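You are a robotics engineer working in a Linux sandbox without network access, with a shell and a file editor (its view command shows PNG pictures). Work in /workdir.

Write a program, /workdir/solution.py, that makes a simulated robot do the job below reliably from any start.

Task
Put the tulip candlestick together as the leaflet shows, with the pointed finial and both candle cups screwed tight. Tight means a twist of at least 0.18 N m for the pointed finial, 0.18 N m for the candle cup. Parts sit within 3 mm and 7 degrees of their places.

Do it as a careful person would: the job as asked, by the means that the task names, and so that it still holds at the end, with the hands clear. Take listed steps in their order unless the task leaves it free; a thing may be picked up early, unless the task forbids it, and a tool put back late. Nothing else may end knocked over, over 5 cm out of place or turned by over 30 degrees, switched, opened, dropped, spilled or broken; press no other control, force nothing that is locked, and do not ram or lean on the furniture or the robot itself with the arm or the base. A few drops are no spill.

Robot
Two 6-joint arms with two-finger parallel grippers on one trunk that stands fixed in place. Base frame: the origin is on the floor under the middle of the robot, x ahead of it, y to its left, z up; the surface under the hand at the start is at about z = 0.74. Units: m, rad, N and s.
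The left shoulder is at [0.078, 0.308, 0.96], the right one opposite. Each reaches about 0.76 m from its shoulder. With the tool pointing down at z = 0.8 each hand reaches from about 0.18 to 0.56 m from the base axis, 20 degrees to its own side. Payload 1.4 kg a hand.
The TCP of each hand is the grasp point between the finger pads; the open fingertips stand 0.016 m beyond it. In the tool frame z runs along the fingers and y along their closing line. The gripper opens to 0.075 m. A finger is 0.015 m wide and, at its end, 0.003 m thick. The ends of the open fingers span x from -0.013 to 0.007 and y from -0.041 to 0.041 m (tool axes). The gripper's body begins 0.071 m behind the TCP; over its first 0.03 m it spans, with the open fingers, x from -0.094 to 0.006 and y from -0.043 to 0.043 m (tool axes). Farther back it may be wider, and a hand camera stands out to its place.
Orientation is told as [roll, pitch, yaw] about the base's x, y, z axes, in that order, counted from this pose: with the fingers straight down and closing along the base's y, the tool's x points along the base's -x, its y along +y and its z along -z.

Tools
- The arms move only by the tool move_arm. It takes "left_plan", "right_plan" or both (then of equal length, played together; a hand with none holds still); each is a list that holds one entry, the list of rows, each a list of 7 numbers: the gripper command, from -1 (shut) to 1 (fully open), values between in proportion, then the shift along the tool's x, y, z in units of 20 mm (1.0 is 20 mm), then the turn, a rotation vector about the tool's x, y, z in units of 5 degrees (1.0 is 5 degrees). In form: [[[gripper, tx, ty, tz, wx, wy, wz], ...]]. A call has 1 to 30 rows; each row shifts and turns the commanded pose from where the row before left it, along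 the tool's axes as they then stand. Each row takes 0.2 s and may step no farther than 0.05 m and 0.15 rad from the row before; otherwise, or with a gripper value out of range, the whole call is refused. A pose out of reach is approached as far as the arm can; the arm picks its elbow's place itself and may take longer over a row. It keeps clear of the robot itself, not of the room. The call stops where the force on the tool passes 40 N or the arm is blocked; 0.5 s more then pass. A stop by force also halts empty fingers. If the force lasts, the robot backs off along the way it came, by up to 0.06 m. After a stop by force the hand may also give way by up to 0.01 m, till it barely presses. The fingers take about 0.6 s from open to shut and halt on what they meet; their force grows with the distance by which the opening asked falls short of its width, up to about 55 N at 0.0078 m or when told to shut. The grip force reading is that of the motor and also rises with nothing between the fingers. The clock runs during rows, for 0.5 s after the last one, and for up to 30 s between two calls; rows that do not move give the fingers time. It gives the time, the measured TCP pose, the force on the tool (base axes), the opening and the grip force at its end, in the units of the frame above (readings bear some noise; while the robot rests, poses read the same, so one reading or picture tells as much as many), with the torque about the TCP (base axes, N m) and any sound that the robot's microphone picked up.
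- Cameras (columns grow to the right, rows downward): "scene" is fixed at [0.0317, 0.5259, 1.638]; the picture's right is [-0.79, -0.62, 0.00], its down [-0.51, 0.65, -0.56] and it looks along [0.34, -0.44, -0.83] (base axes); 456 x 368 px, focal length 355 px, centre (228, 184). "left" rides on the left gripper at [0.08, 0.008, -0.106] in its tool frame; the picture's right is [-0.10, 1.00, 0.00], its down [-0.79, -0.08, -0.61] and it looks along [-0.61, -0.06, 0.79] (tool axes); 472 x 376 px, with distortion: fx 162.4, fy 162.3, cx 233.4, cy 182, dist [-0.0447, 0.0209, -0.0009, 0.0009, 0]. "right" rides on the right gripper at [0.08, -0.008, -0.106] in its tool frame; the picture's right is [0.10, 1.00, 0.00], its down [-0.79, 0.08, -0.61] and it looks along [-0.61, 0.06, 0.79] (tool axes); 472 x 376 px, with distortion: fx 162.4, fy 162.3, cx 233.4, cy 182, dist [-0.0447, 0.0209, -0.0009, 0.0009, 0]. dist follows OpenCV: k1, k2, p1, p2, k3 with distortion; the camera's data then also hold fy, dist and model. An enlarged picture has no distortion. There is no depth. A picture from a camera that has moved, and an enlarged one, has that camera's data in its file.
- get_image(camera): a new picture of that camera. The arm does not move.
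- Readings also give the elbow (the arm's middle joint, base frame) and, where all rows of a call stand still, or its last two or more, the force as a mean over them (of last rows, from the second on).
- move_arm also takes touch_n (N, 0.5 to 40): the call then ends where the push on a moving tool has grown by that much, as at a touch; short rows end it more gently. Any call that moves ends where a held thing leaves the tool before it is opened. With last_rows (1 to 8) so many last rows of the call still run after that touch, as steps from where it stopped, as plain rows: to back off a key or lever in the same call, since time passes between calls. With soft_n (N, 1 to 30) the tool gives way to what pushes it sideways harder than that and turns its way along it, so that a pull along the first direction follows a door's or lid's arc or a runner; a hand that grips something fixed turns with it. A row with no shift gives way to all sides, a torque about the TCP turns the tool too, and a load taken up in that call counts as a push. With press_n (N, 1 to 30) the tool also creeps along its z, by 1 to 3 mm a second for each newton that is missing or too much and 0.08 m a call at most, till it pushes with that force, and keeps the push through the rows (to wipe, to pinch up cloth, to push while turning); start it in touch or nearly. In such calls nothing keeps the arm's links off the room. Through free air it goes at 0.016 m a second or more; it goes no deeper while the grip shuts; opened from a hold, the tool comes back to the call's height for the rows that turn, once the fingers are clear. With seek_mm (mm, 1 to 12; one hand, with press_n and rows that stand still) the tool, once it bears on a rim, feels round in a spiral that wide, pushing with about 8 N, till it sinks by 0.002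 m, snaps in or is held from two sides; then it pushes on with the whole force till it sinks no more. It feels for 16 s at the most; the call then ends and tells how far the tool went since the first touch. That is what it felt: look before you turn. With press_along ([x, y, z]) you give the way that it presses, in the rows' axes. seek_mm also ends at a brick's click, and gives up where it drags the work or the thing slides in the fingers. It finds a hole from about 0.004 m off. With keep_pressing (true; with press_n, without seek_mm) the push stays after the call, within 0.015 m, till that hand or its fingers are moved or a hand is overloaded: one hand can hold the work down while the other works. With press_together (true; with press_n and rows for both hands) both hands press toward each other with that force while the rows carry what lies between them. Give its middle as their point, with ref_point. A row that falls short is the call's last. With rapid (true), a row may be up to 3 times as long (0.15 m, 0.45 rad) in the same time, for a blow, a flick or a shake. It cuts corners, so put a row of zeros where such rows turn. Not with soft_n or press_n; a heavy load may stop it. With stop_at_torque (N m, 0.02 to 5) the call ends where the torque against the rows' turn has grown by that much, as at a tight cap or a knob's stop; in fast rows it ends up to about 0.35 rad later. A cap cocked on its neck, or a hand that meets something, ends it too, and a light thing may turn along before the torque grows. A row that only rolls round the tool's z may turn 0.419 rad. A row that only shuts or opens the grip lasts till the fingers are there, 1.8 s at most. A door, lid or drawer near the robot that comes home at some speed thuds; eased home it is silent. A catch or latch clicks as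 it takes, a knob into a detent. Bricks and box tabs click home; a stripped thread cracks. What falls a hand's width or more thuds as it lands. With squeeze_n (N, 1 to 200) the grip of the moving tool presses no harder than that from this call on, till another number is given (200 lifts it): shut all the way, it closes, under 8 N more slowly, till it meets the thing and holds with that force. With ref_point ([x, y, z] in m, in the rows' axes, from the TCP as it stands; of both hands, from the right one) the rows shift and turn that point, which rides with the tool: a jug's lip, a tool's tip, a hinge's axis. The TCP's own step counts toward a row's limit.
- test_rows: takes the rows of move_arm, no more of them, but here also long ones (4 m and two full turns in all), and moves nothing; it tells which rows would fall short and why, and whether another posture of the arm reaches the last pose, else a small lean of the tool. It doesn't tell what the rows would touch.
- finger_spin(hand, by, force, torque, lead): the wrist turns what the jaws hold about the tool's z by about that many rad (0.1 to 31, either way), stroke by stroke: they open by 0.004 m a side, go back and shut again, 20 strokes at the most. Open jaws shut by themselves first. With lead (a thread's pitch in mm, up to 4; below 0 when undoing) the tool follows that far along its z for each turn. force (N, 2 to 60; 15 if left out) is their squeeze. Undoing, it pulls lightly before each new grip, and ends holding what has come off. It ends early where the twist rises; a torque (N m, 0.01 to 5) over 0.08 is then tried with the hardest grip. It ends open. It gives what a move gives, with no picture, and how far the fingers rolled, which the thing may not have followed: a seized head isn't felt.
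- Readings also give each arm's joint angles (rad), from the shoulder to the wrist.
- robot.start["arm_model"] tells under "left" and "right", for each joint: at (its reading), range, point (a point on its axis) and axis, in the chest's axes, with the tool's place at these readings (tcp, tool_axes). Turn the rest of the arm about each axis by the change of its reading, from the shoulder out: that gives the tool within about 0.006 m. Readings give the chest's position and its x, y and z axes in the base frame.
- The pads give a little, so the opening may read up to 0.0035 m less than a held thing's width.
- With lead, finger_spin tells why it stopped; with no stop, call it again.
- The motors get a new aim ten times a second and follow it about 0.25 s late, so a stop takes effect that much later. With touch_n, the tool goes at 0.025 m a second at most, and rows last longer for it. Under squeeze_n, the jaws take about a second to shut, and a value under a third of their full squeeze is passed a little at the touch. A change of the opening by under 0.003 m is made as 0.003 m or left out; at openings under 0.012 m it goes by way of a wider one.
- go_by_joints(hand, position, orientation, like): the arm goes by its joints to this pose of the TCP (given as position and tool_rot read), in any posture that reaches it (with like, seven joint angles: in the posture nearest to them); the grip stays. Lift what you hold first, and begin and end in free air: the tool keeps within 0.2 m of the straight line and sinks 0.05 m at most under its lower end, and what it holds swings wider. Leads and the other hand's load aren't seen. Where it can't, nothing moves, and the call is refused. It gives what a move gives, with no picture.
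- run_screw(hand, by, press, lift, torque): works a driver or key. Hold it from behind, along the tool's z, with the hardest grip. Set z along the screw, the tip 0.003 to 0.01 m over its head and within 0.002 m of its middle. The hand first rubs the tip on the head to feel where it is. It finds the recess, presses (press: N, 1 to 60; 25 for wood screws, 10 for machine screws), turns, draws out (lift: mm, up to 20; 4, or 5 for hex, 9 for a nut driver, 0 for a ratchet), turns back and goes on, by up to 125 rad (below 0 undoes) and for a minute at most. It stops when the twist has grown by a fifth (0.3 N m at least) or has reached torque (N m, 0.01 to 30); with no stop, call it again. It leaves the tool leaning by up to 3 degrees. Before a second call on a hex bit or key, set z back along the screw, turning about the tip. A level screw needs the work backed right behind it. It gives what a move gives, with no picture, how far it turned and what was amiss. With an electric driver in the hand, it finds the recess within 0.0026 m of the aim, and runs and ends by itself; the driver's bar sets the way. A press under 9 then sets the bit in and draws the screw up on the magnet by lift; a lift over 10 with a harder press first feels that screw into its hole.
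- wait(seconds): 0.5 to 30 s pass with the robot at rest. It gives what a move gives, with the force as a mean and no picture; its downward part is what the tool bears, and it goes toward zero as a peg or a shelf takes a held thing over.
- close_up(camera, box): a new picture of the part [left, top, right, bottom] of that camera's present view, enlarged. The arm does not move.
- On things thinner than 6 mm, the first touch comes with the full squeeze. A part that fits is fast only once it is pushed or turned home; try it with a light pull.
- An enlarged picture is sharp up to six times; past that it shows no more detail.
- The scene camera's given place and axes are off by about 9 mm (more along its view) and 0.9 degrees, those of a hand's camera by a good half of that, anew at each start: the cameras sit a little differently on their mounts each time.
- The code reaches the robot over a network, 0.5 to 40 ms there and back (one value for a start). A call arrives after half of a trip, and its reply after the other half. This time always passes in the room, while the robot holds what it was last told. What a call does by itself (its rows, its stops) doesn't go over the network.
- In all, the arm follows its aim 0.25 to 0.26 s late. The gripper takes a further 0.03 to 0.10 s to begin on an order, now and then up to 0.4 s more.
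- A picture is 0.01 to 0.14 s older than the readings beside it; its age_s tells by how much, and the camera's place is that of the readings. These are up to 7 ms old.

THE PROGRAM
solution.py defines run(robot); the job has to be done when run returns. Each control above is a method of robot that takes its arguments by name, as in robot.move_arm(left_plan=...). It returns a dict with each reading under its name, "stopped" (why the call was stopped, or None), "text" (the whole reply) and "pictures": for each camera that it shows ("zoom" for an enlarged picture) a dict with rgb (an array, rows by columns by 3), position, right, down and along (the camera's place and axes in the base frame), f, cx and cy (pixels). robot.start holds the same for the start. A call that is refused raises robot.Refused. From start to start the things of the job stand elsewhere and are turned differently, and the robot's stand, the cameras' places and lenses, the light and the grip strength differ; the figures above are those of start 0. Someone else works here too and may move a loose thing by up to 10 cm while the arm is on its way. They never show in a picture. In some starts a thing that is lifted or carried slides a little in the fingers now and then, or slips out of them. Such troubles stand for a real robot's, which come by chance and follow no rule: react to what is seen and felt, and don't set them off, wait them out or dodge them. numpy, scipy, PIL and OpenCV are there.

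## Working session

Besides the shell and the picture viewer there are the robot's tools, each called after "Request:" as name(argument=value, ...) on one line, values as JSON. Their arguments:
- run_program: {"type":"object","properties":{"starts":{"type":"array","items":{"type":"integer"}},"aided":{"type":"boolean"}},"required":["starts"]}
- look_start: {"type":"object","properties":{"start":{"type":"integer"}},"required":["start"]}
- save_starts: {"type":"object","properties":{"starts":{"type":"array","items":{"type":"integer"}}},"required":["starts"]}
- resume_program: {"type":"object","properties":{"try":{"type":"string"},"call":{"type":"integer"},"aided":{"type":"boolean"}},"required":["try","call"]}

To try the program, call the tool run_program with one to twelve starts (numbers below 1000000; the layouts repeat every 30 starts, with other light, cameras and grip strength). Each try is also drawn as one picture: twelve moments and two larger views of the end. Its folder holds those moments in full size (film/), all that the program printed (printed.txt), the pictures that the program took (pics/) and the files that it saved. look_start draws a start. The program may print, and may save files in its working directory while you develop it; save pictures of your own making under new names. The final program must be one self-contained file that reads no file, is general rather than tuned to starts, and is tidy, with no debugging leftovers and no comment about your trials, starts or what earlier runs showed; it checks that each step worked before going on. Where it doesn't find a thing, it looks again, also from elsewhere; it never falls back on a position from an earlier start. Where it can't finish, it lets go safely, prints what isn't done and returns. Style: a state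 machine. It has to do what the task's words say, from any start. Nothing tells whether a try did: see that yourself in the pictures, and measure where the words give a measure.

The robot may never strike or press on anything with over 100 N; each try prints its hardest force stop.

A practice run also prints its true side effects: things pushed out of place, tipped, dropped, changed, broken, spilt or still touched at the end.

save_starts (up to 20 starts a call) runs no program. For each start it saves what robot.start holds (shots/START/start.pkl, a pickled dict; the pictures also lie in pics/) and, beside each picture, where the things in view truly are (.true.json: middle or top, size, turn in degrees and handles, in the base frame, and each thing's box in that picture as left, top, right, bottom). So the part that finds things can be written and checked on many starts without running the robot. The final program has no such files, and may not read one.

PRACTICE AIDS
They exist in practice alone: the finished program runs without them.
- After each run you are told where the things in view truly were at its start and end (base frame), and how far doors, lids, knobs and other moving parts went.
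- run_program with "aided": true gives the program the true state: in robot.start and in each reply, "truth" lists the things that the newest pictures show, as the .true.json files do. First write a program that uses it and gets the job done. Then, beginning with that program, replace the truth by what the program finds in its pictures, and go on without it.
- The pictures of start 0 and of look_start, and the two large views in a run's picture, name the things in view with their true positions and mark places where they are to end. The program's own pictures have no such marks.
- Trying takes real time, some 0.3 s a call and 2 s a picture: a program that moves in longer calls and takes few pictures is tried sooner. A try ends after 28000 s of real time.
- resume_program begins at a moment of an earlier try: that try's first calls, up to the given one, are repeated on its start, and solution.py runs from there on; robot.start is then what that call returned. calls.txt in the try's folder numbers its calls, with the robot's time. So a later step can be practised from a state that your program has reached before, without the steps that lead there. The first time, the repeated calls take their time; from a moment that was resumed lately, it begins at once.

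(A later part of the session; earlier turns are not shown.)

```bash
cd /workdir; cat src/c_vision.py src/e_find.py
```

```text
# ---------------------------------------------------------------- vision

class Picture:
    """A picture without distortion, with its colour gradients."""
    OPPONENT = np.array([[0.33, 0.34, 0.33], [1.0, -1.0, 0.0], [0.5, 0.5, -1.0]], np.float32)

    def __init__(self, data, balance=(1, 1, 1)):
        self.f, self.centre = data['f'], np.array([data['cx'], data['cy']]) - 0.5
        rgb, self.dist = np.asarray(data['rgb']), data.get('dist')
        if self.dist is not None:
            lens = np.array([[self.f, 0, self.centre[0]], [0, data['fy'], self.centre[1]], [0, 0, 1]])
            plain = lens.copy()
            plain[1, 1] = self.f
            rgb = cv2.undistort(rgb, lens, np.array(self.dist, float), None, plain)
        self.rgb = rgb.astype(np.float32) * np.array(balance, np.float32)
        self.size = np.array(rgb.shape[1::-1])
        colour = cv2.GaussianBlur(self.rgb @ self.OPPONENT.T, (0, 0), 0.9)
        self.gx = cv2.Sobel(colour, cv2.CV_32F, 1, 0, scale=0.125)
        self.gy = cv2.Sobel(colour, cv2.CV_32F, 0, 1, scale=0.125)
        self.maps = self.masks = None

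    def project(self, points):
        return points[..., :2] / np.maximum(points[..., 2:], 1e-3) * self.f + self.centre

    def distorted(self, uv):
        square = (((uv - self.centre) / self.f) ** 2).sum(-1, keepdims=True)
        return self.centre + 0.5 + (uv - self.centre) * (1 + self.dist[0] * square + self.dist[1] * square ** 2)

    def inside(self, uv, margin=3):
        return ((uv > margin) & (uv < self.size - 1 - margin)).all(-1)

    @staticmethod
    def sample(image, uv):
        uv = uv.astype(np.float32)
        return cv2.remap(image, uv[..., 0], uv[..., 1], cv2.INTER_LINEAR)

    def mask(self, colour):
        if self.masks is None:
            hue, sat, value = cv2.split(cv2.cvtColor(cv2.GaussianBlur(self.rgb, (0, 0), 0.8), cv2.COLOR_RGB2HSV))
            hue = (hue + 90) % 360 - 90
            tints = self.rgb @ np.float32([[0, 0, 1 / 40], [1 / 16, -1 / 16, 0]]).T  # wax against tray and cloth
            thick, broad = [cv2.morphologyEx(tints, cv2.MORPH_OPEN, np.ones((n, n))) for n in (3, 15)]
            pale = (sat < 0.17) * (hue < 115) * (thick - broad).max(2).clip(0, 1)
            shiny = (sat > 0.47) | (sat > 0.3) & (value > 200)
            self.masks = {name: found.astype(np.float32) for name, found in dict(
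                brass=(hue > 25) & (hue < 68) & (value > 25) & shiny | (value > 215),
                red=(hue > -60) & (value > 20) & ((hue < 5) & (sat > 0.1) | (hue < 18) & (sat > 0.4)),
                white=pale * (1 - 2.5 * cv2.blur(pale, (55, 55))).clip(0),  # small things only, not the leaflet
                tray=(hue > 25) & (hue < 65) & (sat > 0.14) & (sat < 0.45) & (value > 35),
                green=(hue > 85) & (hue < 200) & (sat > 0.07) & (value > 35)).items()}
        return self.masks[colour]

    def edges_across(self, uv, normal, reach):
        """For each point the strongest edges along its normal: offsets in pixels and qualities from 0 to 1."""
        steps = np.arange(-reach - 1, reach + 2)
        where = uv[:, None] + steps[None, :, None] * normal[:, None]
        gx, gy = self.sample(self.gx, where), self.sample(self.gy, where)
        nx, ny = normal[:, None, None, 0], normal[:, None, None, 1]
        across, along = np.linalg.norm(gx * nx + gy * ny, axis=2), np.linalg.norm(gy * nx - gx * ny, axis=2)
        before, here, after = across[:, :-2], across[:, 1:-1], across[:, 2:]
        strength = np.where((here >= before) & (here > after), here - 2 * along[:, 1:-1], 0).clip(0)
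        offset = steps[1:-1] + (0.5 * (after - before) / np.maximum(2 * here - before - after, 1e-6)).clip(-1, 1)
        best = np.argsort(-strength, axis=1)[:, :4]
        strength = np.take_along_axis(strength, best, 1)
        return np.take_along_axis(offset, best, 1), strength ** 2 / (strength ** 2 + 9)

    def edge_maps(self):
        """At half size, for eight directions: how much more of an edge there is than round about."""
        if self.maps is None:
            maps = []
            for angle in np.arange(8) * np.pi / 8:
                c, s = np.float32(np.cos(angle)), np.float32(np.sin(angle))
                strength = (np.linalg.norm(self.gx * c + self.gy * s, axis=2)
                            - 1.5 * np.linalg.norm(self.gy * c - self.gx * s, axis=2)).clip(0)
                quality = cv2.dilate(strength ** 2 / (strength ** 2 + 16), np.ones((3, 3)))
                quality = cv2.GaussianBlur(quality, (0, 0), 1.2)
                maps.append((quality - 0.7 * cv2.blur(quality, (17, 17)))[::2, ::2])
            self.maps = np.array(maps)
        return self.maps


class Rigid:
    """Something whose pose a fit may change, with its uncertainty in mm and degrees."""

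    def __init__(self, T, side=FIXED, up=FIXED, tilt=FIXED, yaw=FIXED):
        self.T = T
        self.loosen(side, up, tilt, yaw)

    def loosen(self, side=FIXED, up=FIXED, tilt=FIXED, yaw=FIXED):
        self.weight = 1 / np.array([side * MM, side * MM, up * MM, tilt * DEG, tilt * DEG, yaw * DEG]) ** 2
        return self


class Body(Rigid):
    """A shape to be fitted. After a fit, `support` is the share of its visible edges that the pictures show."""

    def __init__(self, shape, T, *spread):
        super().__init__(T, *spread)
        self.shape, self.support, self.count, self.score = shape, 0.0, 0, 0.0

    def solids(self):
        return self.shape.placed(self.T)


class View(Rigid):
    """Pictures from one camera pose, widest first. `gripper` is the camera's own hand in its frame."""

    def __init__(self, T, pictures, gripper):
        super().__init__(T)
        self.pictures, self.gripper = pictures, gripper

    def pixels(self, picture, points):
        return picture.project(apply(inv(self.T), points))

    def sight(self, solids, screens, pictures):
        """Per picture the visible edge points, their pixels and normals, and how far they move per metre."""
        eye, axes = self.T[:3, 3], self.T[:3, :3]
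        rows = solids.outline(eye)
        local = (rows[:, :3] - eye) @ axes
        screens = solids + screens + self.gripper.placed(self.T)
        left = local[:, 2] > 0.02
        for picture in pictures[::-1]:
            uv = picture.project(local)
            inside = left & picture.inside(uv)
            left &= ~inside
            stride = np.maximum(1, np.round(2.5 * local[:, 2] / (picture.f * rows[:, 9])))
            use = np.flatnonzero(inside & (np.arange(len(rows)) % stride == 0))
            probe = rows[use, :3] + 0.15 * MM * rows[use, 6:9] + 0.3 * MM * unit(eye - rows[use, :3])
            use = use[~screens.hides(probe, eye)]
            if len(use) > 2:
                plane = np.cross(local[use], rows[use, 3:6] @ axes)
                plane /= np.maximum(np.linalg.norm(plane[:, :2], axis=1, keepdims=True), 1e-12)
                yield picture, rows[use, :3], uv[use], plane[:, :2], plane * picture.f / local[use, 2:] @ axes.T

    def slide(self, solids, reach, screens=Shape()):
        """The sideways shift, up to `reach`, that lays the outline best on the picture, and its score."""
        for picture, points, uv, normal, _ in self.sight(solids, screens, self.pictures[-1:]):
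            depth = apply(inv(self.T), points.mean(0))[2]
            n = int(min(60, reach * picture.f / depth / 2)) + 1
            maps = np.pad(picture.edge_maps(), ((0, 0), (n, n + 1), (n, n + 1)))
            bins = np.round(np.arctan2(normal[:, 1], normal[:, 0]) / np.pi * 8).astype(int) % 8
            total = np.zeros((2 * n + 1, 2 * n + 1), np.float32)
            for b, (u, v) in zip(bins, np.round(uv / 2).astype(int)):
                total += maps[b, v:v + 2 * n + 1, u:u + 2 * n + 1]
            v, u = np.unravel_index(total.argmax(), total.shape)
            return self.T[:3, :2] @ (np.array([u, v]) - n) * 2 * depth / picture.f, total.max() / (len(uv) + 10)
        return np.zeros(3), 0.0

    def cover(self, picture, solids):
        image = np.zeros(picture.size[::-1], np.uint8)
        for solid, place in solids:
            uv = self.pixels(picture, apply(place, solid.corners)).clip(-5000, 5000)
            cv2.fillConvexPoly(image, cv2.convexHull(uv.round().astype(np.int32)), 1)
        return image

    def colour_match(self, solids, colour):
        """How much more the colour fills the shape than its surroundings, and the share of it in view."""
        picture = self.pictures[0]
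        shape, free = self.cover(picture, solids), self.cover(picture, self.gripper.placed(self.T)) == 0
        inner = (shape > 0) & free
        outer = (cv2.dilate(shape, np.ones((13, 13))) > cv2.dilate(shape, np.ones((5, 5)))) & free
        if inner.sum() < 10 or outer.sum() < 10:
            return 0.0, 0.0
        framed = picture.inside(self.pixels(picture, solids.corners()), 0).mean()
        mask = picture.mask(colour)
        return mask[inner].mean() - mask[outer].mean(), framed * inner.sum() / shape.sum()


FINE = (10, 9), (6, 9), (4, 9), (3, 9)
COARSE = (5, 1), (3, 1), *FINE


def fit(bodies, views, screens=Shape(), passes=COARSE):
    """Moves bodies and views, each within its uncertainty, until the edges agree with the pictures.

    A pass is the search range in pixels and the number of each view's pictures that it uses.
    """
    items = bodies + views
    weight = np.concatenate([item.weight for item in items])
    total = np.zeros(len(weight))
    for reach, levels in passes:
        centres = [body.T[:3, 3] for body in bodies] + [bodies[0].T[:3, 3]] * len(views)
        found = []
        for (b, body), (v, view) in itertools.product(enumerate(bodies), enumerate(views, len(bodies))):
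            others = sum((other.solids() for other in bodies if other is not body), screens)
            for picture, points, uv, normal, pull in view.sight(body.solids(), others, view.pictures[:levels]):
                J = np.zeros((len(uv), len(weight)))
                for k, sign in ((b, 1), (v, -1)):
                    J[:, 6 * k:6 * k + 6] = sign * np.hstack([pull, np.cross(points - centres[k], pull)])
                found.append((J, *picture.edges_across(uv, normal, reach), np.full(len(uv), b)))
        if not found:
            continue
        J, offset, quality, owner = [np.concatenate(column) for column in zip(*found)]
        step = np.zeros(len(weight))
        for width in np.geomspace(reach / 2, max(0.7, reach / 6), 8):
            miss = offset - (J @ step)[:, None]
            like = quality * np.exp(-0.5 * (miss / width) ** 2)
            like /= (like.sum(1, keepdims=True) + 0.3) * 8 * width ** 2
            step += np.linalg.solve((J.T * like.sum(1)) @ J + np.diag(weight),
                                    J.T @ (like * miss).sum(1) - weight * (total + step))
        total += step
        for item, change, centre in zip(items, step.reshape(-1, 6), centres):
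            item.T = moved(item.T, change, centre)
        agreement = (quality * np.exp(-0.5 * (offset - (J @ step)[:, None]) ** 2)).max(1)
        for b, body in enumerate(bodies):
            body.count = (owner == b).sum()
            body.support = agreement[owner == b].sum() / (body.count + 5)
    return bodies[0]


def best_fit(shape, starts, spread, view, reach, screens=Shape(), level=False):
    """The best of the fits from the given poses, each first slid across the picture (`level`: at one height)."""
    results = []
    for T in starts:
        shift, score = view.slide(shape.placed(T), reach, screens)
        if level:
            ray = apply(T, shape.corners().mean(0)) + shift - view.T[:3, 3]
            shift = shift - ray * shift[2] / ray[2]
        results.append((score, pose(shift) @ T))
    results.sort(key=lambda result: -result[0])
    bodies = [fit([Body(shape, T, *spread)], [view], screens, FINE) for _, T in results[:3 + len(results) // 30]]
    return max(bodies, key=lambda body: body.support)


# ---------------------------------------------------------------- finding things

GRID = np.array([[(x, y, 0) for y in np.arange(-0.62, 0.62, 0.005)] for x in np.arange(0.14, 0.7, 0.005)])
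SPOTS = GRID.reshape(-1, 3)
ANY_TILT = tuple(range(0, 181, 15))
BENCH = np.array([0.355, 0, 0])   # where both hands reach all of the candlestick from above


def spots_near(point, reach):
    return SPOTS[np.hypot(*(SPOTS - point).T[:2]) < reach]


def stances(kind, tilts):
    """Poses in which a part rests on the origin, at the given tilts in degrees."""
    poses = []
    for tilt in tilts:
        symmetric = tilt % 180 == 0
        yaws = [0] if kind.round and symmetric else range(0, 180 if symmetric else 360, 15 if kind.round else 10)
        poses += [kind.resting(turn(yaw * DEG * UP) @ turn([tilt * DEG, 0, 0]), np.zeros(3)) for yaw in yaws]
    return poses


def likely_poses(view, kind, spots, most, known=Shape(), tilts=(0,)):
    """Poses on the table at which the kind's colour fills its shape, the best first."""
    picture, options = view.pictures[0], stances(kind, tilts)
    size = int(5 * min(kind.radius, kind.height) * picture.f / 0.35)
    unknown = cv2.dilate(view.cover(picture, known + view.gripper.placed(view.T)), np.ones((5, 5))) == 0
    on_table = cv2.blur(0.8 * picture.mask('green') + picture.mask('tray'), (size, size))
    contrast = picture.mask(kind.colour) * unknown * on_table
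    spots = spots + TRAY * UP
    uv = view.pixels(picture, spots + kind.middle / 2)
    spots = spots[picture.inside(uv) & (picture.sample(cv2.dilate(contrast, np.ones((15, 15))), uv[None])[0] > 0.05)]
    if not len(spots):
        return []
    scores, found = [], []
    for stance in options:
        core = apply(stance, kind.core)
        if kind.colour == 'white':  # wax looks white only where the light falls on it from above
            core = core[core[:, 2] > core[:, 2].max() - 8 * MM]
        scores.append(picture.sample(contrast, view.pixels(picture, spots[:, None] + core)).mean(1))
    best, which = np.max(scores, axis=0), np.argmax(scores, axis=0)
    while len(found) < most and best.max() > 0.08:
        i = best.argmax()
        found.append(pose(spots[i]) @ options[which[i]])
        best[np.linalg.norm(spots - spots[i], axis=1) < np.clip(kind.radius, 25 * MM, 45 * MM)] = 0
    return found


def ground(view, kind, point):
    """The spot under `point`, on the cloth or on a tray."""
    picture = view.pictures[0]
    ring = [*point[:2], TRAY] + (kind.radius + 8 * MM) * np.array([towards(a) for a in np.arange(24) * 15 * DEG])
    greener = picture.sample(picture.mask('green') - picture.mask('tray'), view.pixels(picture, ring)[None])
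    return np.array([*point[:2], TABLE if kind is FOOT or greener.mean() > 0 else TRAY])


def examine(view, kind, T, reach, screens, tilts=()):
    """Fits a part that rests near the pose T, or there at any of the tilts. Its `score` tells how well it fits."""
    middle, fallen = apply(T, kind.middle), tilt_of(T) > 4 * DEG
    spot = ground(view, kind, middle)
    if tilts:
        starts, spread = [pose(spot) @ stance for stance in stances(kind, tilts)], (6, 2.5, 5, 8)
    elif fallen or T[2, 3] > TRAY + 15 * MM:
        starts, spread = [T], (4, 2, 3, 4)
    else:
        yaws = [0] if kind.round else [-6, -2, 2, 6]
        starts = [upright(spot, heading(T[:3, 0]) + yaw * DEG) for yaw in yaws]
        spread = 6, 1.5, 0.7, FIXED if kind.round else 5
    body = best_fit(kind.shape, starts, spread, view, reach, screens, level=True)
    if not tilts:
        unmoved = fit([Body(kind.shape, T, *spread)], [view], screens, FINE)
        body = unmoved if unmoved.support > body.support + 0.05 else body
    match, shown = view.colour_match(body.solids(), kind.colour)
    body.score = (body.support + 0.25 * min(match, 0.6) - 0.1) * (shown > 0.3 and body.count > 60)
    return body


def bare_spots(view):
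    """Spots on the cloth or on a tray with nothing near them."""
    picture, found = view.pictures[0], []
    free = view.cover(picture, view.gripper.placed(view.T)) == 0
    for colour, height in (('green', TABLE), ('tray', TRAY)):
        mask = cv2.blur(picture.mask(colour) * free, (5, 5))
        bare = picture.sample(mask, view.pixels(picture, GRID + height * UP)) > 0.5
        room = cv2.distanceTransform(np.pad(bare, 1).astype(np.uint8), cv2.DIST_L2, 5)[1:-1, 1:-1]
        found.append(GRID[room > 9] + height * UP)
    return np.vstack(found)


def rim_spots(view):
    """Points on top of the trays' rims."""
    picture = view.pictures[0]
    free = view.cover(picture, view.gripper.placed(view.T)) == 0
    uv = view.pixels(picture, GRID + (TRAY + RIM / 2) * UP)
    plans = [picture.sample(picture.mask(colour) * free, uv) for colour in ('green', 'tray')]
    cloth, tray = [cv2.morphologyEx(plan, cv2.MORPH_OPEN, np.ones((5, 5))) > 0.5 for plan in plans]
    near = np.linalg.norm((GRID - view.T[:3, 3])[..., :2], axis=2) < 0.35
    return GRID[near & tray & (cv2.dilate(cloth.astype(np.uint8), np.ones((5, 5))) > 0)] + (TRAY + RIM) * UP


def work_spot(view, foot):
    """The place for the foot: on bare cloth, as near as may be to where both hands work well."""
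    picture = view.pictures[0]
    bare = np.maximum(picture.mask('green'), cv2.dilate(view.cover(picture, STEM.placed(foot)), np.ones((9, 9))))
    spots = spots_near(BENCH, 0.09) + TABLE * UP
    disc = np.array([r * towards(a) for r in (0.03, 0.06, 0.074, 0.082) for a in np.arange(36) * 10 * DEG])
    taken = 1 - picture.sample(cv2.blur(bare, (3, 3)), view.pixels(picture, spots[:, None] + disc)).mean(1)
    return spots[(np.hypot(*((spots - BENCH) * [1, 0.5, 0]).T[:2]) + 0.5 * taken).argmin()]


class Sighting(NamedTuple):
    """The foot as one arm's camera saw it."""
    arm: Arm
    q: np.ndarray   # the arm's joint readings
    T: np.ndarray   # the foot's pose in the camera
    place: int      # the same for all sightings between which the foot was not moved
    view: View

    def camera(self, error=None):
        return self.arm.true(self.q, error) @ self.arm.mount


def calibrate(arms, sightings):
    """The arms' errors and the foot's places with which all sightings of it agree best, and each sighting's misfit."""
    spread = np.array([3 * DEG] * 6 + [20 * MM] * 3)
    marks = np.array([[0, 0, 0], [0, 0, FOOT.height]])
    guesses = {seen.place: (seen.camera() @ seen.T)[:2, 3] for seen in sightings}

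    def unpack(x):
        errors = {arm: x[9 * i:9 * i + 9] * spread for i, arm in enumerate(arms)}
        shifts = 0.02 * x[18:].reshape(-1, 2)
        return errors, {place: np.append(guesses[place] + shift, TABLE) for place, shift in zip(guesses, shifts)}

    def misfits(x):
        errors, places = unpack(x)
        rows = []
        for seen in sightings:
            points = apply(seen.T, marks)
            miss = apply(inv(seen.camera(errors[seen.arm])), places[seen.place] + marks) - points
            rows.append((miss - 0.5 * unit(points) * (miss * unit(points)).sum(1, keepdims=True)).ravel() / (0.7 * MM))
        return np.array(rows)

    def residuals(x):
        rows = misfits(x)
        return np.concatenate([(rows / (1 + (rows ** 2).mean(1, keepdims=True) / 4) ** 0.25).ravel(), x[:18]])

    x = least_squares(residuals, np.zeros(18 + 2 * len(guesses)), method='lm').x
    return *unpack(x), np.sqrt((misfits(x) ** 2).mean(1))


def key_yaw(sightings):
    """The direction of the key on the stem, above all as the hand that is to bring the cross-arm sees it."""
    def key(seen, yaw, spread, passes):
        view = View(seen.camera(), seen.view.pictures, seen.view.gripper)
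        T = view.T @ seen.T
        body = Body(KEY, T @ upright([0, 0, 0], yaw - heading(T[:3, 0])), 0.25, 0.25, FIXED, spread)
        return fit([body], [view], STEM.placed(T), passes)

    rough = max(np.arange(36) * 5 * DEG,
                key=lambda yaw: sum(key(seen, yaw, FIXED, FINE[-1:]).support for seen in sightings))
    fine = [key(seen, rough, 4, FINE[-2:] * 2).T for seen in sightings if seen.arm.side == ARM.side]
    return rough + np.median([wrap(heading(T[:3, 0]) - rough) for T in fine])
```

```bash
cd /workdir; cat src/d_arm.py
```

```text
# ---------------------------------------------------------------- the arms

class Chain:
    """The six joints of an arm as the robot believes them to be."""
    JOINTS = [0, 1, 3, 4, 5, 6]

    def __init__(self, start, side):
        model = start['arm_model'][side]
        chest = pose(start['chest position'], squared(start['chest axes']))
        self.rest, self.range, points, axes = [np.array(model[key])[self.JOINTS]
                                               for key in ('at', 'range', 'point', 'axis')]
        self.points, self.axes = apply(chest, points), unit(axes @ chest[:3, :3].T)
        self.tool = chest @ pose(model['tcp'], squared(model['tool_axes']))

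    def walk(self, q):
        R, t, axes, points = np.eye(3), np.zeros(3), [], []
        for point, axis, angle in zip(self.points, self.axes, q - self.rest):
            axes.append(R @ axis)
            points.append(R @ point + t)
            R = R @ turn(axis * angle)
            t = points[-1] - R @ point
        return pose(t, R) @ self.tool, np.array(axes), np.array(points)

    def forward(self, q):
        return self.walk(q)[0]

    def solve(self, T, q):
        """The joint angles near `q` that come closest to T, and by how much they miss it."""
        for _ in range(25):
            now, axes, points = self.walk(q)
            miss = np.concatenate([T[:3, 3] - now[:3, 3], turn_of(T[:3, :3] @ now[:3, :3].T)])
            if np.abs(miss).max() < 2e-5:
                break
            J = np.hstack([np.cross(axes, now[:3, 3] - points), axes]).T
            step = np.linalg.solve(J.T @ J + 1e-4 * np.eye(6), J.T @ miss)
            q = np.clip(q + step * min(1, 0.5 / np.abs(step).max()), *self.range.T)
        return q, np.abs(miss).max()


class Arm:
    """Moves one arm to true poses. `error` holds its joints' offsets and the shift of its base."""
    SHAKE = np.array([0.012, 0.02, -0.02, 0.02, 0.02, 0.02])     # rad, to ease a part into a close fit
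    TREMBLE = np.array([0.007, 0, 0, 0, 0.007, 0.012])           # rad, to free the joints that bear no weight
    PLAY = np.array([0.008, 0.014, 0.022, 0.02, 0.006, 0.014])   # rad, by which friction holds each joint back
    MARGIN = np.array([[0.05, 0.05, 0.3, 0.04, 0.05, 0.05], [-0.05, -0.05, -0.04, -0.04, -0.05, -0.05]])

    def __init__(self, robot, side):
        self.robot, self.side = robot, side
        self.chain = Chain(robot.start, side)
        self.error, self.droop, self.balance = np.zeros(9), np.zeros(6), np.ones(3)
        self.opening, self.load, self.grasped = WIDE_OPEN, None, 0.0
        self.q, self.came, self.adrift = self.chain.rest, np.zeros(6), False
        self.command = self.read(robot.start)
        self.goal = self.aim = self.q   # where the joints should be, and where they are sent to get there
        self.mount = self.given_mount = inv(self.command) @ self.camera_of(robot.start['pictures'][side])

    # -------- where the hand is

    def read(self, reply):
        self.gap, self.moment = reply[self.side + '_finger_gap'], reply[self.side + '_moment']
        self.pressing = np.linalg.norm(reply[self.side + '_wrist_force']) > 13
        roll, pitch, yaw = reply[self.side + '_tool_rot']
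        reported = pose(reply[self.side + '_position'], hand_axes(yaw, -pitch) @ turn([-roll, 0, 0]))
        self.joints = list(reply[self.side + '_joint angles'])
        self.q = self.chain.solve(reported, np.array(self.joints)[Chain.JOINTS])[0]
        return reported

    def true(self, q, error=None):
        error = self.error if error is None else error
        return pose(error[6:]) @ self.chain.forward(q + error[:6])

    @property
    def T(self):
        return self.true(self.q)

    @property
    def shoulder(self):
        return self.chain.points[0] + self.error[6:]

    def bearing(self, point):
        return heading(point - self.shoulder)

    def distance(self, point):
        return np.hypot(*(point - self.shoulder)[:2])

    def solve(self, T, near=None):
        """The joint readings that bring the hand to T, or None."""
        first = self.chain.rest if near is None else near + self.error[:6]
        q, miss = self.chain.solve(pose(-self.error[6:]) @ T, first)
        low, high = self.chain.range.T + self.MARGIN
        q = q - self.error[:6]
        return q if miss < 1e-4 and (q > low).all() and (q < high).all() and not self.cramped(q) else None

    def cramped(self, q):
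        """Whether the elbow is folded, or the camera drawn in, so far that the arm may meet the robot's shoulders."""
        x, y, z = (self.chain.forward(q) @ self.given_mount)[:3, 3]
        return q[2] > 149 * DEG or np.linalg.norm([x - 0.05, max(0, abs(y) - 0.3), z - 0.93]) < 0.105

    def reaches(self, *poses):
        return all(self.solve(T) is not None for T in poses)

    def hand(self, gap=None):
        return fingers(self.gap if gap is None else gap) + PALM

    def holds(self):
        return self.load is not None and abs(self.gap - self.grasped) < 4 * MM

    def bulk(self, gap=None):
        """Points all over the hand and its load, in the tool frame."""
        return (self.hand(gap) + CAMERA + (self.load.solids() if self.load else Shape())).skin()

    def links(self, T):
        """Points along the middle of the forearm and the wrist, with the hand at T, which has to be within reach."""
        joints = self.chain.walk(self.solve(T) + self.error[:6])[2][2:] + self.error[6:]
        return np.linspace(joints[:-1], joints[1:], 8).reshape(-1, 3)

    # -------- moving

    def play(self, aims, **options):
        """Sends the joints through the given aims, a row for each. Tells whether it got through them all."""
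        aims, alarms = list(aims), 0
        while aims:
            rows, command = [], self.command
            for aim in aims[:30]:
                step = inv(command) @ self.chain.forward(aim)
                command = command @ step
                rows.append([2 * self.opening / WIDE_OPEN - 1, *step[:3, 3] / 0.02, *turn_of(step[:3, :3]) / (5 * DEG)])
            reply = self.robot.move_arm(**{self.side + '_plan': [np.array(rows).tolist()]}, **options)
            before, reported, stop = self.q, self.read(reply), reply['stopped']
            self.came = self.q - before
            short = re.search(r'row (\d+): (.*?); short by', reply['text'])  # such a row is the call's last
            self.adrift |= bool(short)
            if not stop and not short:
                self.command, self.aim, aims = self.chain.forward(aim), aim, aims[30:]
                continue
            self.command, self.aim, alarms = reported, self.q, alarms + 1
            if stop:
                row = re.search(r'row (\d+)', stop)
                aims = aims[min(int(row[1]) if row else 1, len(rows)) - 1:]
                harmless = 'left the tool' in stop and (self.holds() or 'squeeze_n' in options)
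            else:
                aims, harmless = aims[int(short[1]):], 'other arm' not in short[2]
            if not harmless or alarms > 4:
                self.goal = self.q
                if stop and 'stop_at_torque' in options:
                    return False
                self.droop = np.zeros(6)
                raise Setback(f'the {self.side} arm was stopped: {stop or short[2]}')
            aims = aims and self.between(self.q, aims[0]) + aims[1:]
        return True

    def anchor(self):
        """After a row that fell short, tells the robot outright which pose is meant, or else to stay where it is."""
        adrift, self.adrift = self.adrift, False
        for _ in range(2 * adrift):
            R = self.command[:3, :3] @ hand_axes(0).T
            angles = [np.arctan2(R[2, 1], R[2, 2]), -np.arcsin(R[2, 0]), np.arctan2(R[1, 0], R[0, 0])]
            try:
                self.read(self.robot.go_by_joints(hand=self.side, position=self.command[:3, 3].tolist(),
                                                  orientation=angles, like=self.joints))
                return
            except self.robot.Refused:
                self.command, self.goal, self.aim = self.chain.forward(self.q), self.q, self.q

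    def between(self, start, end, stride=35 * MM, swing=0.125):
        far, angle = apart(self.chain.forward(start), self.chain.forward(end))
        count = int(max(far / stride, angle / swing, np.abs(end - start).max() / 0.15)) + 1
        return list(np.linspace(start, end, count + 1)[1:])

    def follow(self, path, shake=(0, 0, 0, 0, 0, 0), fade=0):
        """Follows joint angles. Shaking the joints, less and less for `fade` more rows, frees them of friction."""
        path = np.array(path) + np.linspace(self.aim - self.goal, self.droop, len(path) + 1)[1:]
        left = np.arange(len(path) + fade)[::-1]
        swings = np.minimum(1, left / max(fade, 1)) * (-1) ** left
        aims = np.vstack([path, *path[-1:].repeat(fade, 0)]) + np.outer(swings, shake)
        self.goal = path[-1] - self.droop
        self.play([aim for a, b in zip([self.aim, *aims], aims) for aim in self.between(a, b, 48 * MM, 0.146)])

    def trace(self, poses):
        path = [self.goal]
        for T in poses:
            path.append(self.solve(T, path[-1]))
            if path[-1] is None:
                raise Setback(f'the {self.side} arm cannot reach that far')
        return path[1:]

    def glide(self, T, stride=15 * MM, **shaking):
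        """Moves the hand in a straight line."""
        start = self.true(self.goal)
        far, angle = apart(start, T)
        count = int(max(far / stride, angle / 0.08)) + 1
        self.follow(self.trace([blend(start, T, (i + 1) / count) for i in range(count)]), **shaking)

    def glide_first(self, poses, stride=15 * MM):
        """Glides to the first of the poses that is within reach, if any is."""
        for T in poses:
            if self.solve(T, self.goal) is not None:
                return self.glide(T, stride)

    def sweep(self, poses, **options):
        """Goes through poses that lie up to 0.4 rad apart, a row for each."""
        path = self.trace(poses)
        self.goal = path[-1]
        return self.play([q + self.droop for q in path], rapid=True, **options)

    def nudge(self, T):
        """A short move from where the hand really is, allowing for the joints to lag as they do now."""
        lag = self.aim - self.q
        onward = self.came * (self.trace([T])[0] - self.q) > 1e-5
        self.goal, self.droop = self.q, lag - ~onward * np.clip(lag - self.droop, -self.PLAY, self.PLAY) / 2
        self.glide(T, 10 * MM, shake=self.TREMBLE, fade=2)

    def settle(self, T, within):
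        for _ in range(4):
            if apart(self.T, T)[0] > within and not self.pressing:
                self.nudge(T)

    def creep(self, T, way=-UP):
        """Closes in on T along `way` in ever shorter steps, keeping to the line. Tells whether it got there."""
        lefts = []
        while len(lefts) < 5 or lefts[-5] - lefts[-1] > 1.5 * MM:
            lefts.append((T - self.T)[:3, 3] @ way)
            if lefts[-1] < 1 * MM:
                return True
            if self.pressing and len(lefts) > 1 and lefts[-2] - lefts[-1] < 1 * MM:
                break
            self.nudge(pose(-way * max(0, lefts[-1] - np.clip(0.4 * lefts[-1], 3 * MM, 15 * MM))) @ T)
        return False

    def fingers_to(self, opening, squeeze=200):
        self.opening = min(opening, WIDE_OPEN)
        self.play([self.aim], squeeze_n=squeeze)

    def close_on(self, kind):
        if self.opening == 0:  # fingers that have just lost their hold may still be on their way
            self.play([self.aim] * 9, squeeze_n=kind.squeeze)
        else:
            self.fingers_to(0, kind.squeeze)
        self.grasped = self.gap

    def let_go(self, back, spare=22 * MM):
        """Opens the fingers if they grip something and draws the hand back along them, as far as it can."""
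        self.load = None
        if self.opening == 0 and self.gap > 4 * MM:
            self.fingers_to(self.gap + spare)
        self.goal, self.droop = self.q, np.zeros(6)
        self.glide_first([backed(self.T, back), lifted(backed(self.T, back / 2), back / 2), lifted(self.T, back / 2)])

    def raised(self, q, bulk, floor):
        """A posture near q with all of the hand above `floor`, drawn in towards the shoulder where it must be."""
        T = self.true(q)
        lift = max(0, floor - apply(T, bulk)[:, 2].min()) * UP
        outward = towards(self.bearing(T[:3, 3]))
        options = (self.solve(pose(lift - back * outward) @ T, q) for back in np.arange(0, 0.25, 0.02))
        return next((option for option in options if option is not None), q)

    def travel(self, T, scenery):
        """Takes the hand to T by the lowest way that keeps clear of the scenery."""
        self.anchor()
        goal, bulk = self.solve(T), self.bulk()
        if goal is None:
            raise Setback(f'the {self.side} arm cannot reach that far')
        ends = [self.true(self.goal), T]
        rooms = np.array([scenery.room(apply(end, bulk)) for end in ends])
        short = np.hypot(*(ends[0] - T)[:2, 3]) < 0.06

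        def spare_at(via):
            """Room beyond what is needed, which is less near the ends of the way."""
            needed = min(25 * MM, *rooms + [0.25 * apart(via, end)[0] for end in ends])
            return scenery.room(apply(via, bulk)) - needed

        ways = []
        for floor in [0] * int(short) + [0.865, 0.9, 0.94, 0.98, 1.01]:
            corners = [self.goal, self.raised(self.goal, bulk, floor), self.raised(goal, bulk, floor), goal]
            path = [q for a, b in zip(corners, corners[1:]) for q in self.between(a, b, (22 if self.load else 35) * MM)]
            spare = min(spare_at(self.true(q)) for q in path)
            ways.append((spare, path))
            if spare > -2 * MM:
                break
        spare, path = max(ways, key=lambda way: way[0])
        if spare < -15 * MM:
            raise Setback(f'the {self.side} arm has no free way')
        self.droop = self.droop * short
        self.follow(path)
        self.anchor()
        self.come_to_rest()

    def come_to_rest(self):
        """A soft arm may sway for a while after a long move."""
        for _ in range(4):
            before = self.T
            self.read(self.robot.wait(seconds=0.5))
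            if apart(before, self.T)[0] < 1 * MM:
                return

    # -------- looking

    @staticmethod
    def camera_of(data):
        return pose(data['position'], squared([data['right'], data['down'], data['along']]))

    def view_with(self, data, *wider):
        self.q = self.chain.solve(self.camera_of(data) @ inv(self.given_mount), self.q)[0]
        return View(self.T @ self.mount, [*wider, Picture(data, self.balance)], self.hand().placed(inv(self.mount)))

    def look(self, points=None):
        """A view with the whole picture and, if points are given, an enlarged one of them."""
        view = self.view_with(self.robot.get_image(camera=self.side)['pictures'][self.side])
        return view if points is None else self.enlarge(view, points)

    def enlarge(self, view, points):
        whole = view.pictures[0]
        uv = whole.distorted(view.pixels(whole, points).clip(0, whole.size))
        half = whole.size / 2 * np.clip(((np.ptp(uv, axis=0) + 8) / whole.size).max(), 1 / 6, 1)
        middle = np.clip((uv.min(0) + uv.max(0)) / 2, half, whole.size - half)
        box = np.concatenate([middle - half, middle + half]).clip(0).tolist()
        return self.view_with(self.robot.close_up(camera=self.side, box=box)['pictures']['zoom'], *view.pictures)

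    def tune_camera(self):
        """Sets the white balance by the cloth and the camera's true mount by the fingers. Tells whether it saw them."""
        picture = self.look().pictures[0]
        cloth = picture.rgb[picture.mask('green') > 0]
        if len(cloth) > 1000:
            self.balance = self.balance * CLOTH / np.median(cloth, axis=0)
        shape, T = fingers(self.gap), self.T
        view = self.look(apply(T, [(x, y, z) for x, z in ((0.01, 0.03), (-0.03, -0.02)) for y in (-0.06, 0.06)]))
        view.gripper = Shape()
        starts = [pose(shift * MM * view.T[:3, 2]) @ T for shift in range(-24, 25, 4)]
        seen = best_fit(shape, starts, (4, 4, 0.35, 0.35), view, 20 * MM)
        if seen.support > 0.38:
            self.mount = inv(seen.T) @ view.T
        return seen.support > 0.38

    def aimed(self, point, yaw, slope, distance, offset=18 * DEG):
        """The hand's pose for seeing `point` along `yaw`, `slope` down from level, `offset` off the fingers' line."""
        axes = hand_axes(yaw, np.pi / 2 - slope - offset)
        eye = point - distance * (np.cos(slope) * towards(yaw) - np.sin(slope) * UP)
        return pose(eye - axes @ self.mount[:3, 3], axes)


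class Scenery:
    """What a hand has to keep clear of: the given points, the table and the robot's trunk."""

    def __init__(self, *clouds):
        self.tree = cKDTree(np.vstack([np.zeros((1, 3)), *clouds]))

    def gap(self, points):
        """How far the points are from everything but the table."""
        trunk = np.maximum(points[:, 0] - 0.115, points[:, 2] - 0.93).min()
        return min(self.tree.query(points, distance_upper_bound=0.08)[0].min(), 0.08, trunk)

    def room(self, points):
        return min(self.gap(points), points[:, 2].min() - TABLE)
```

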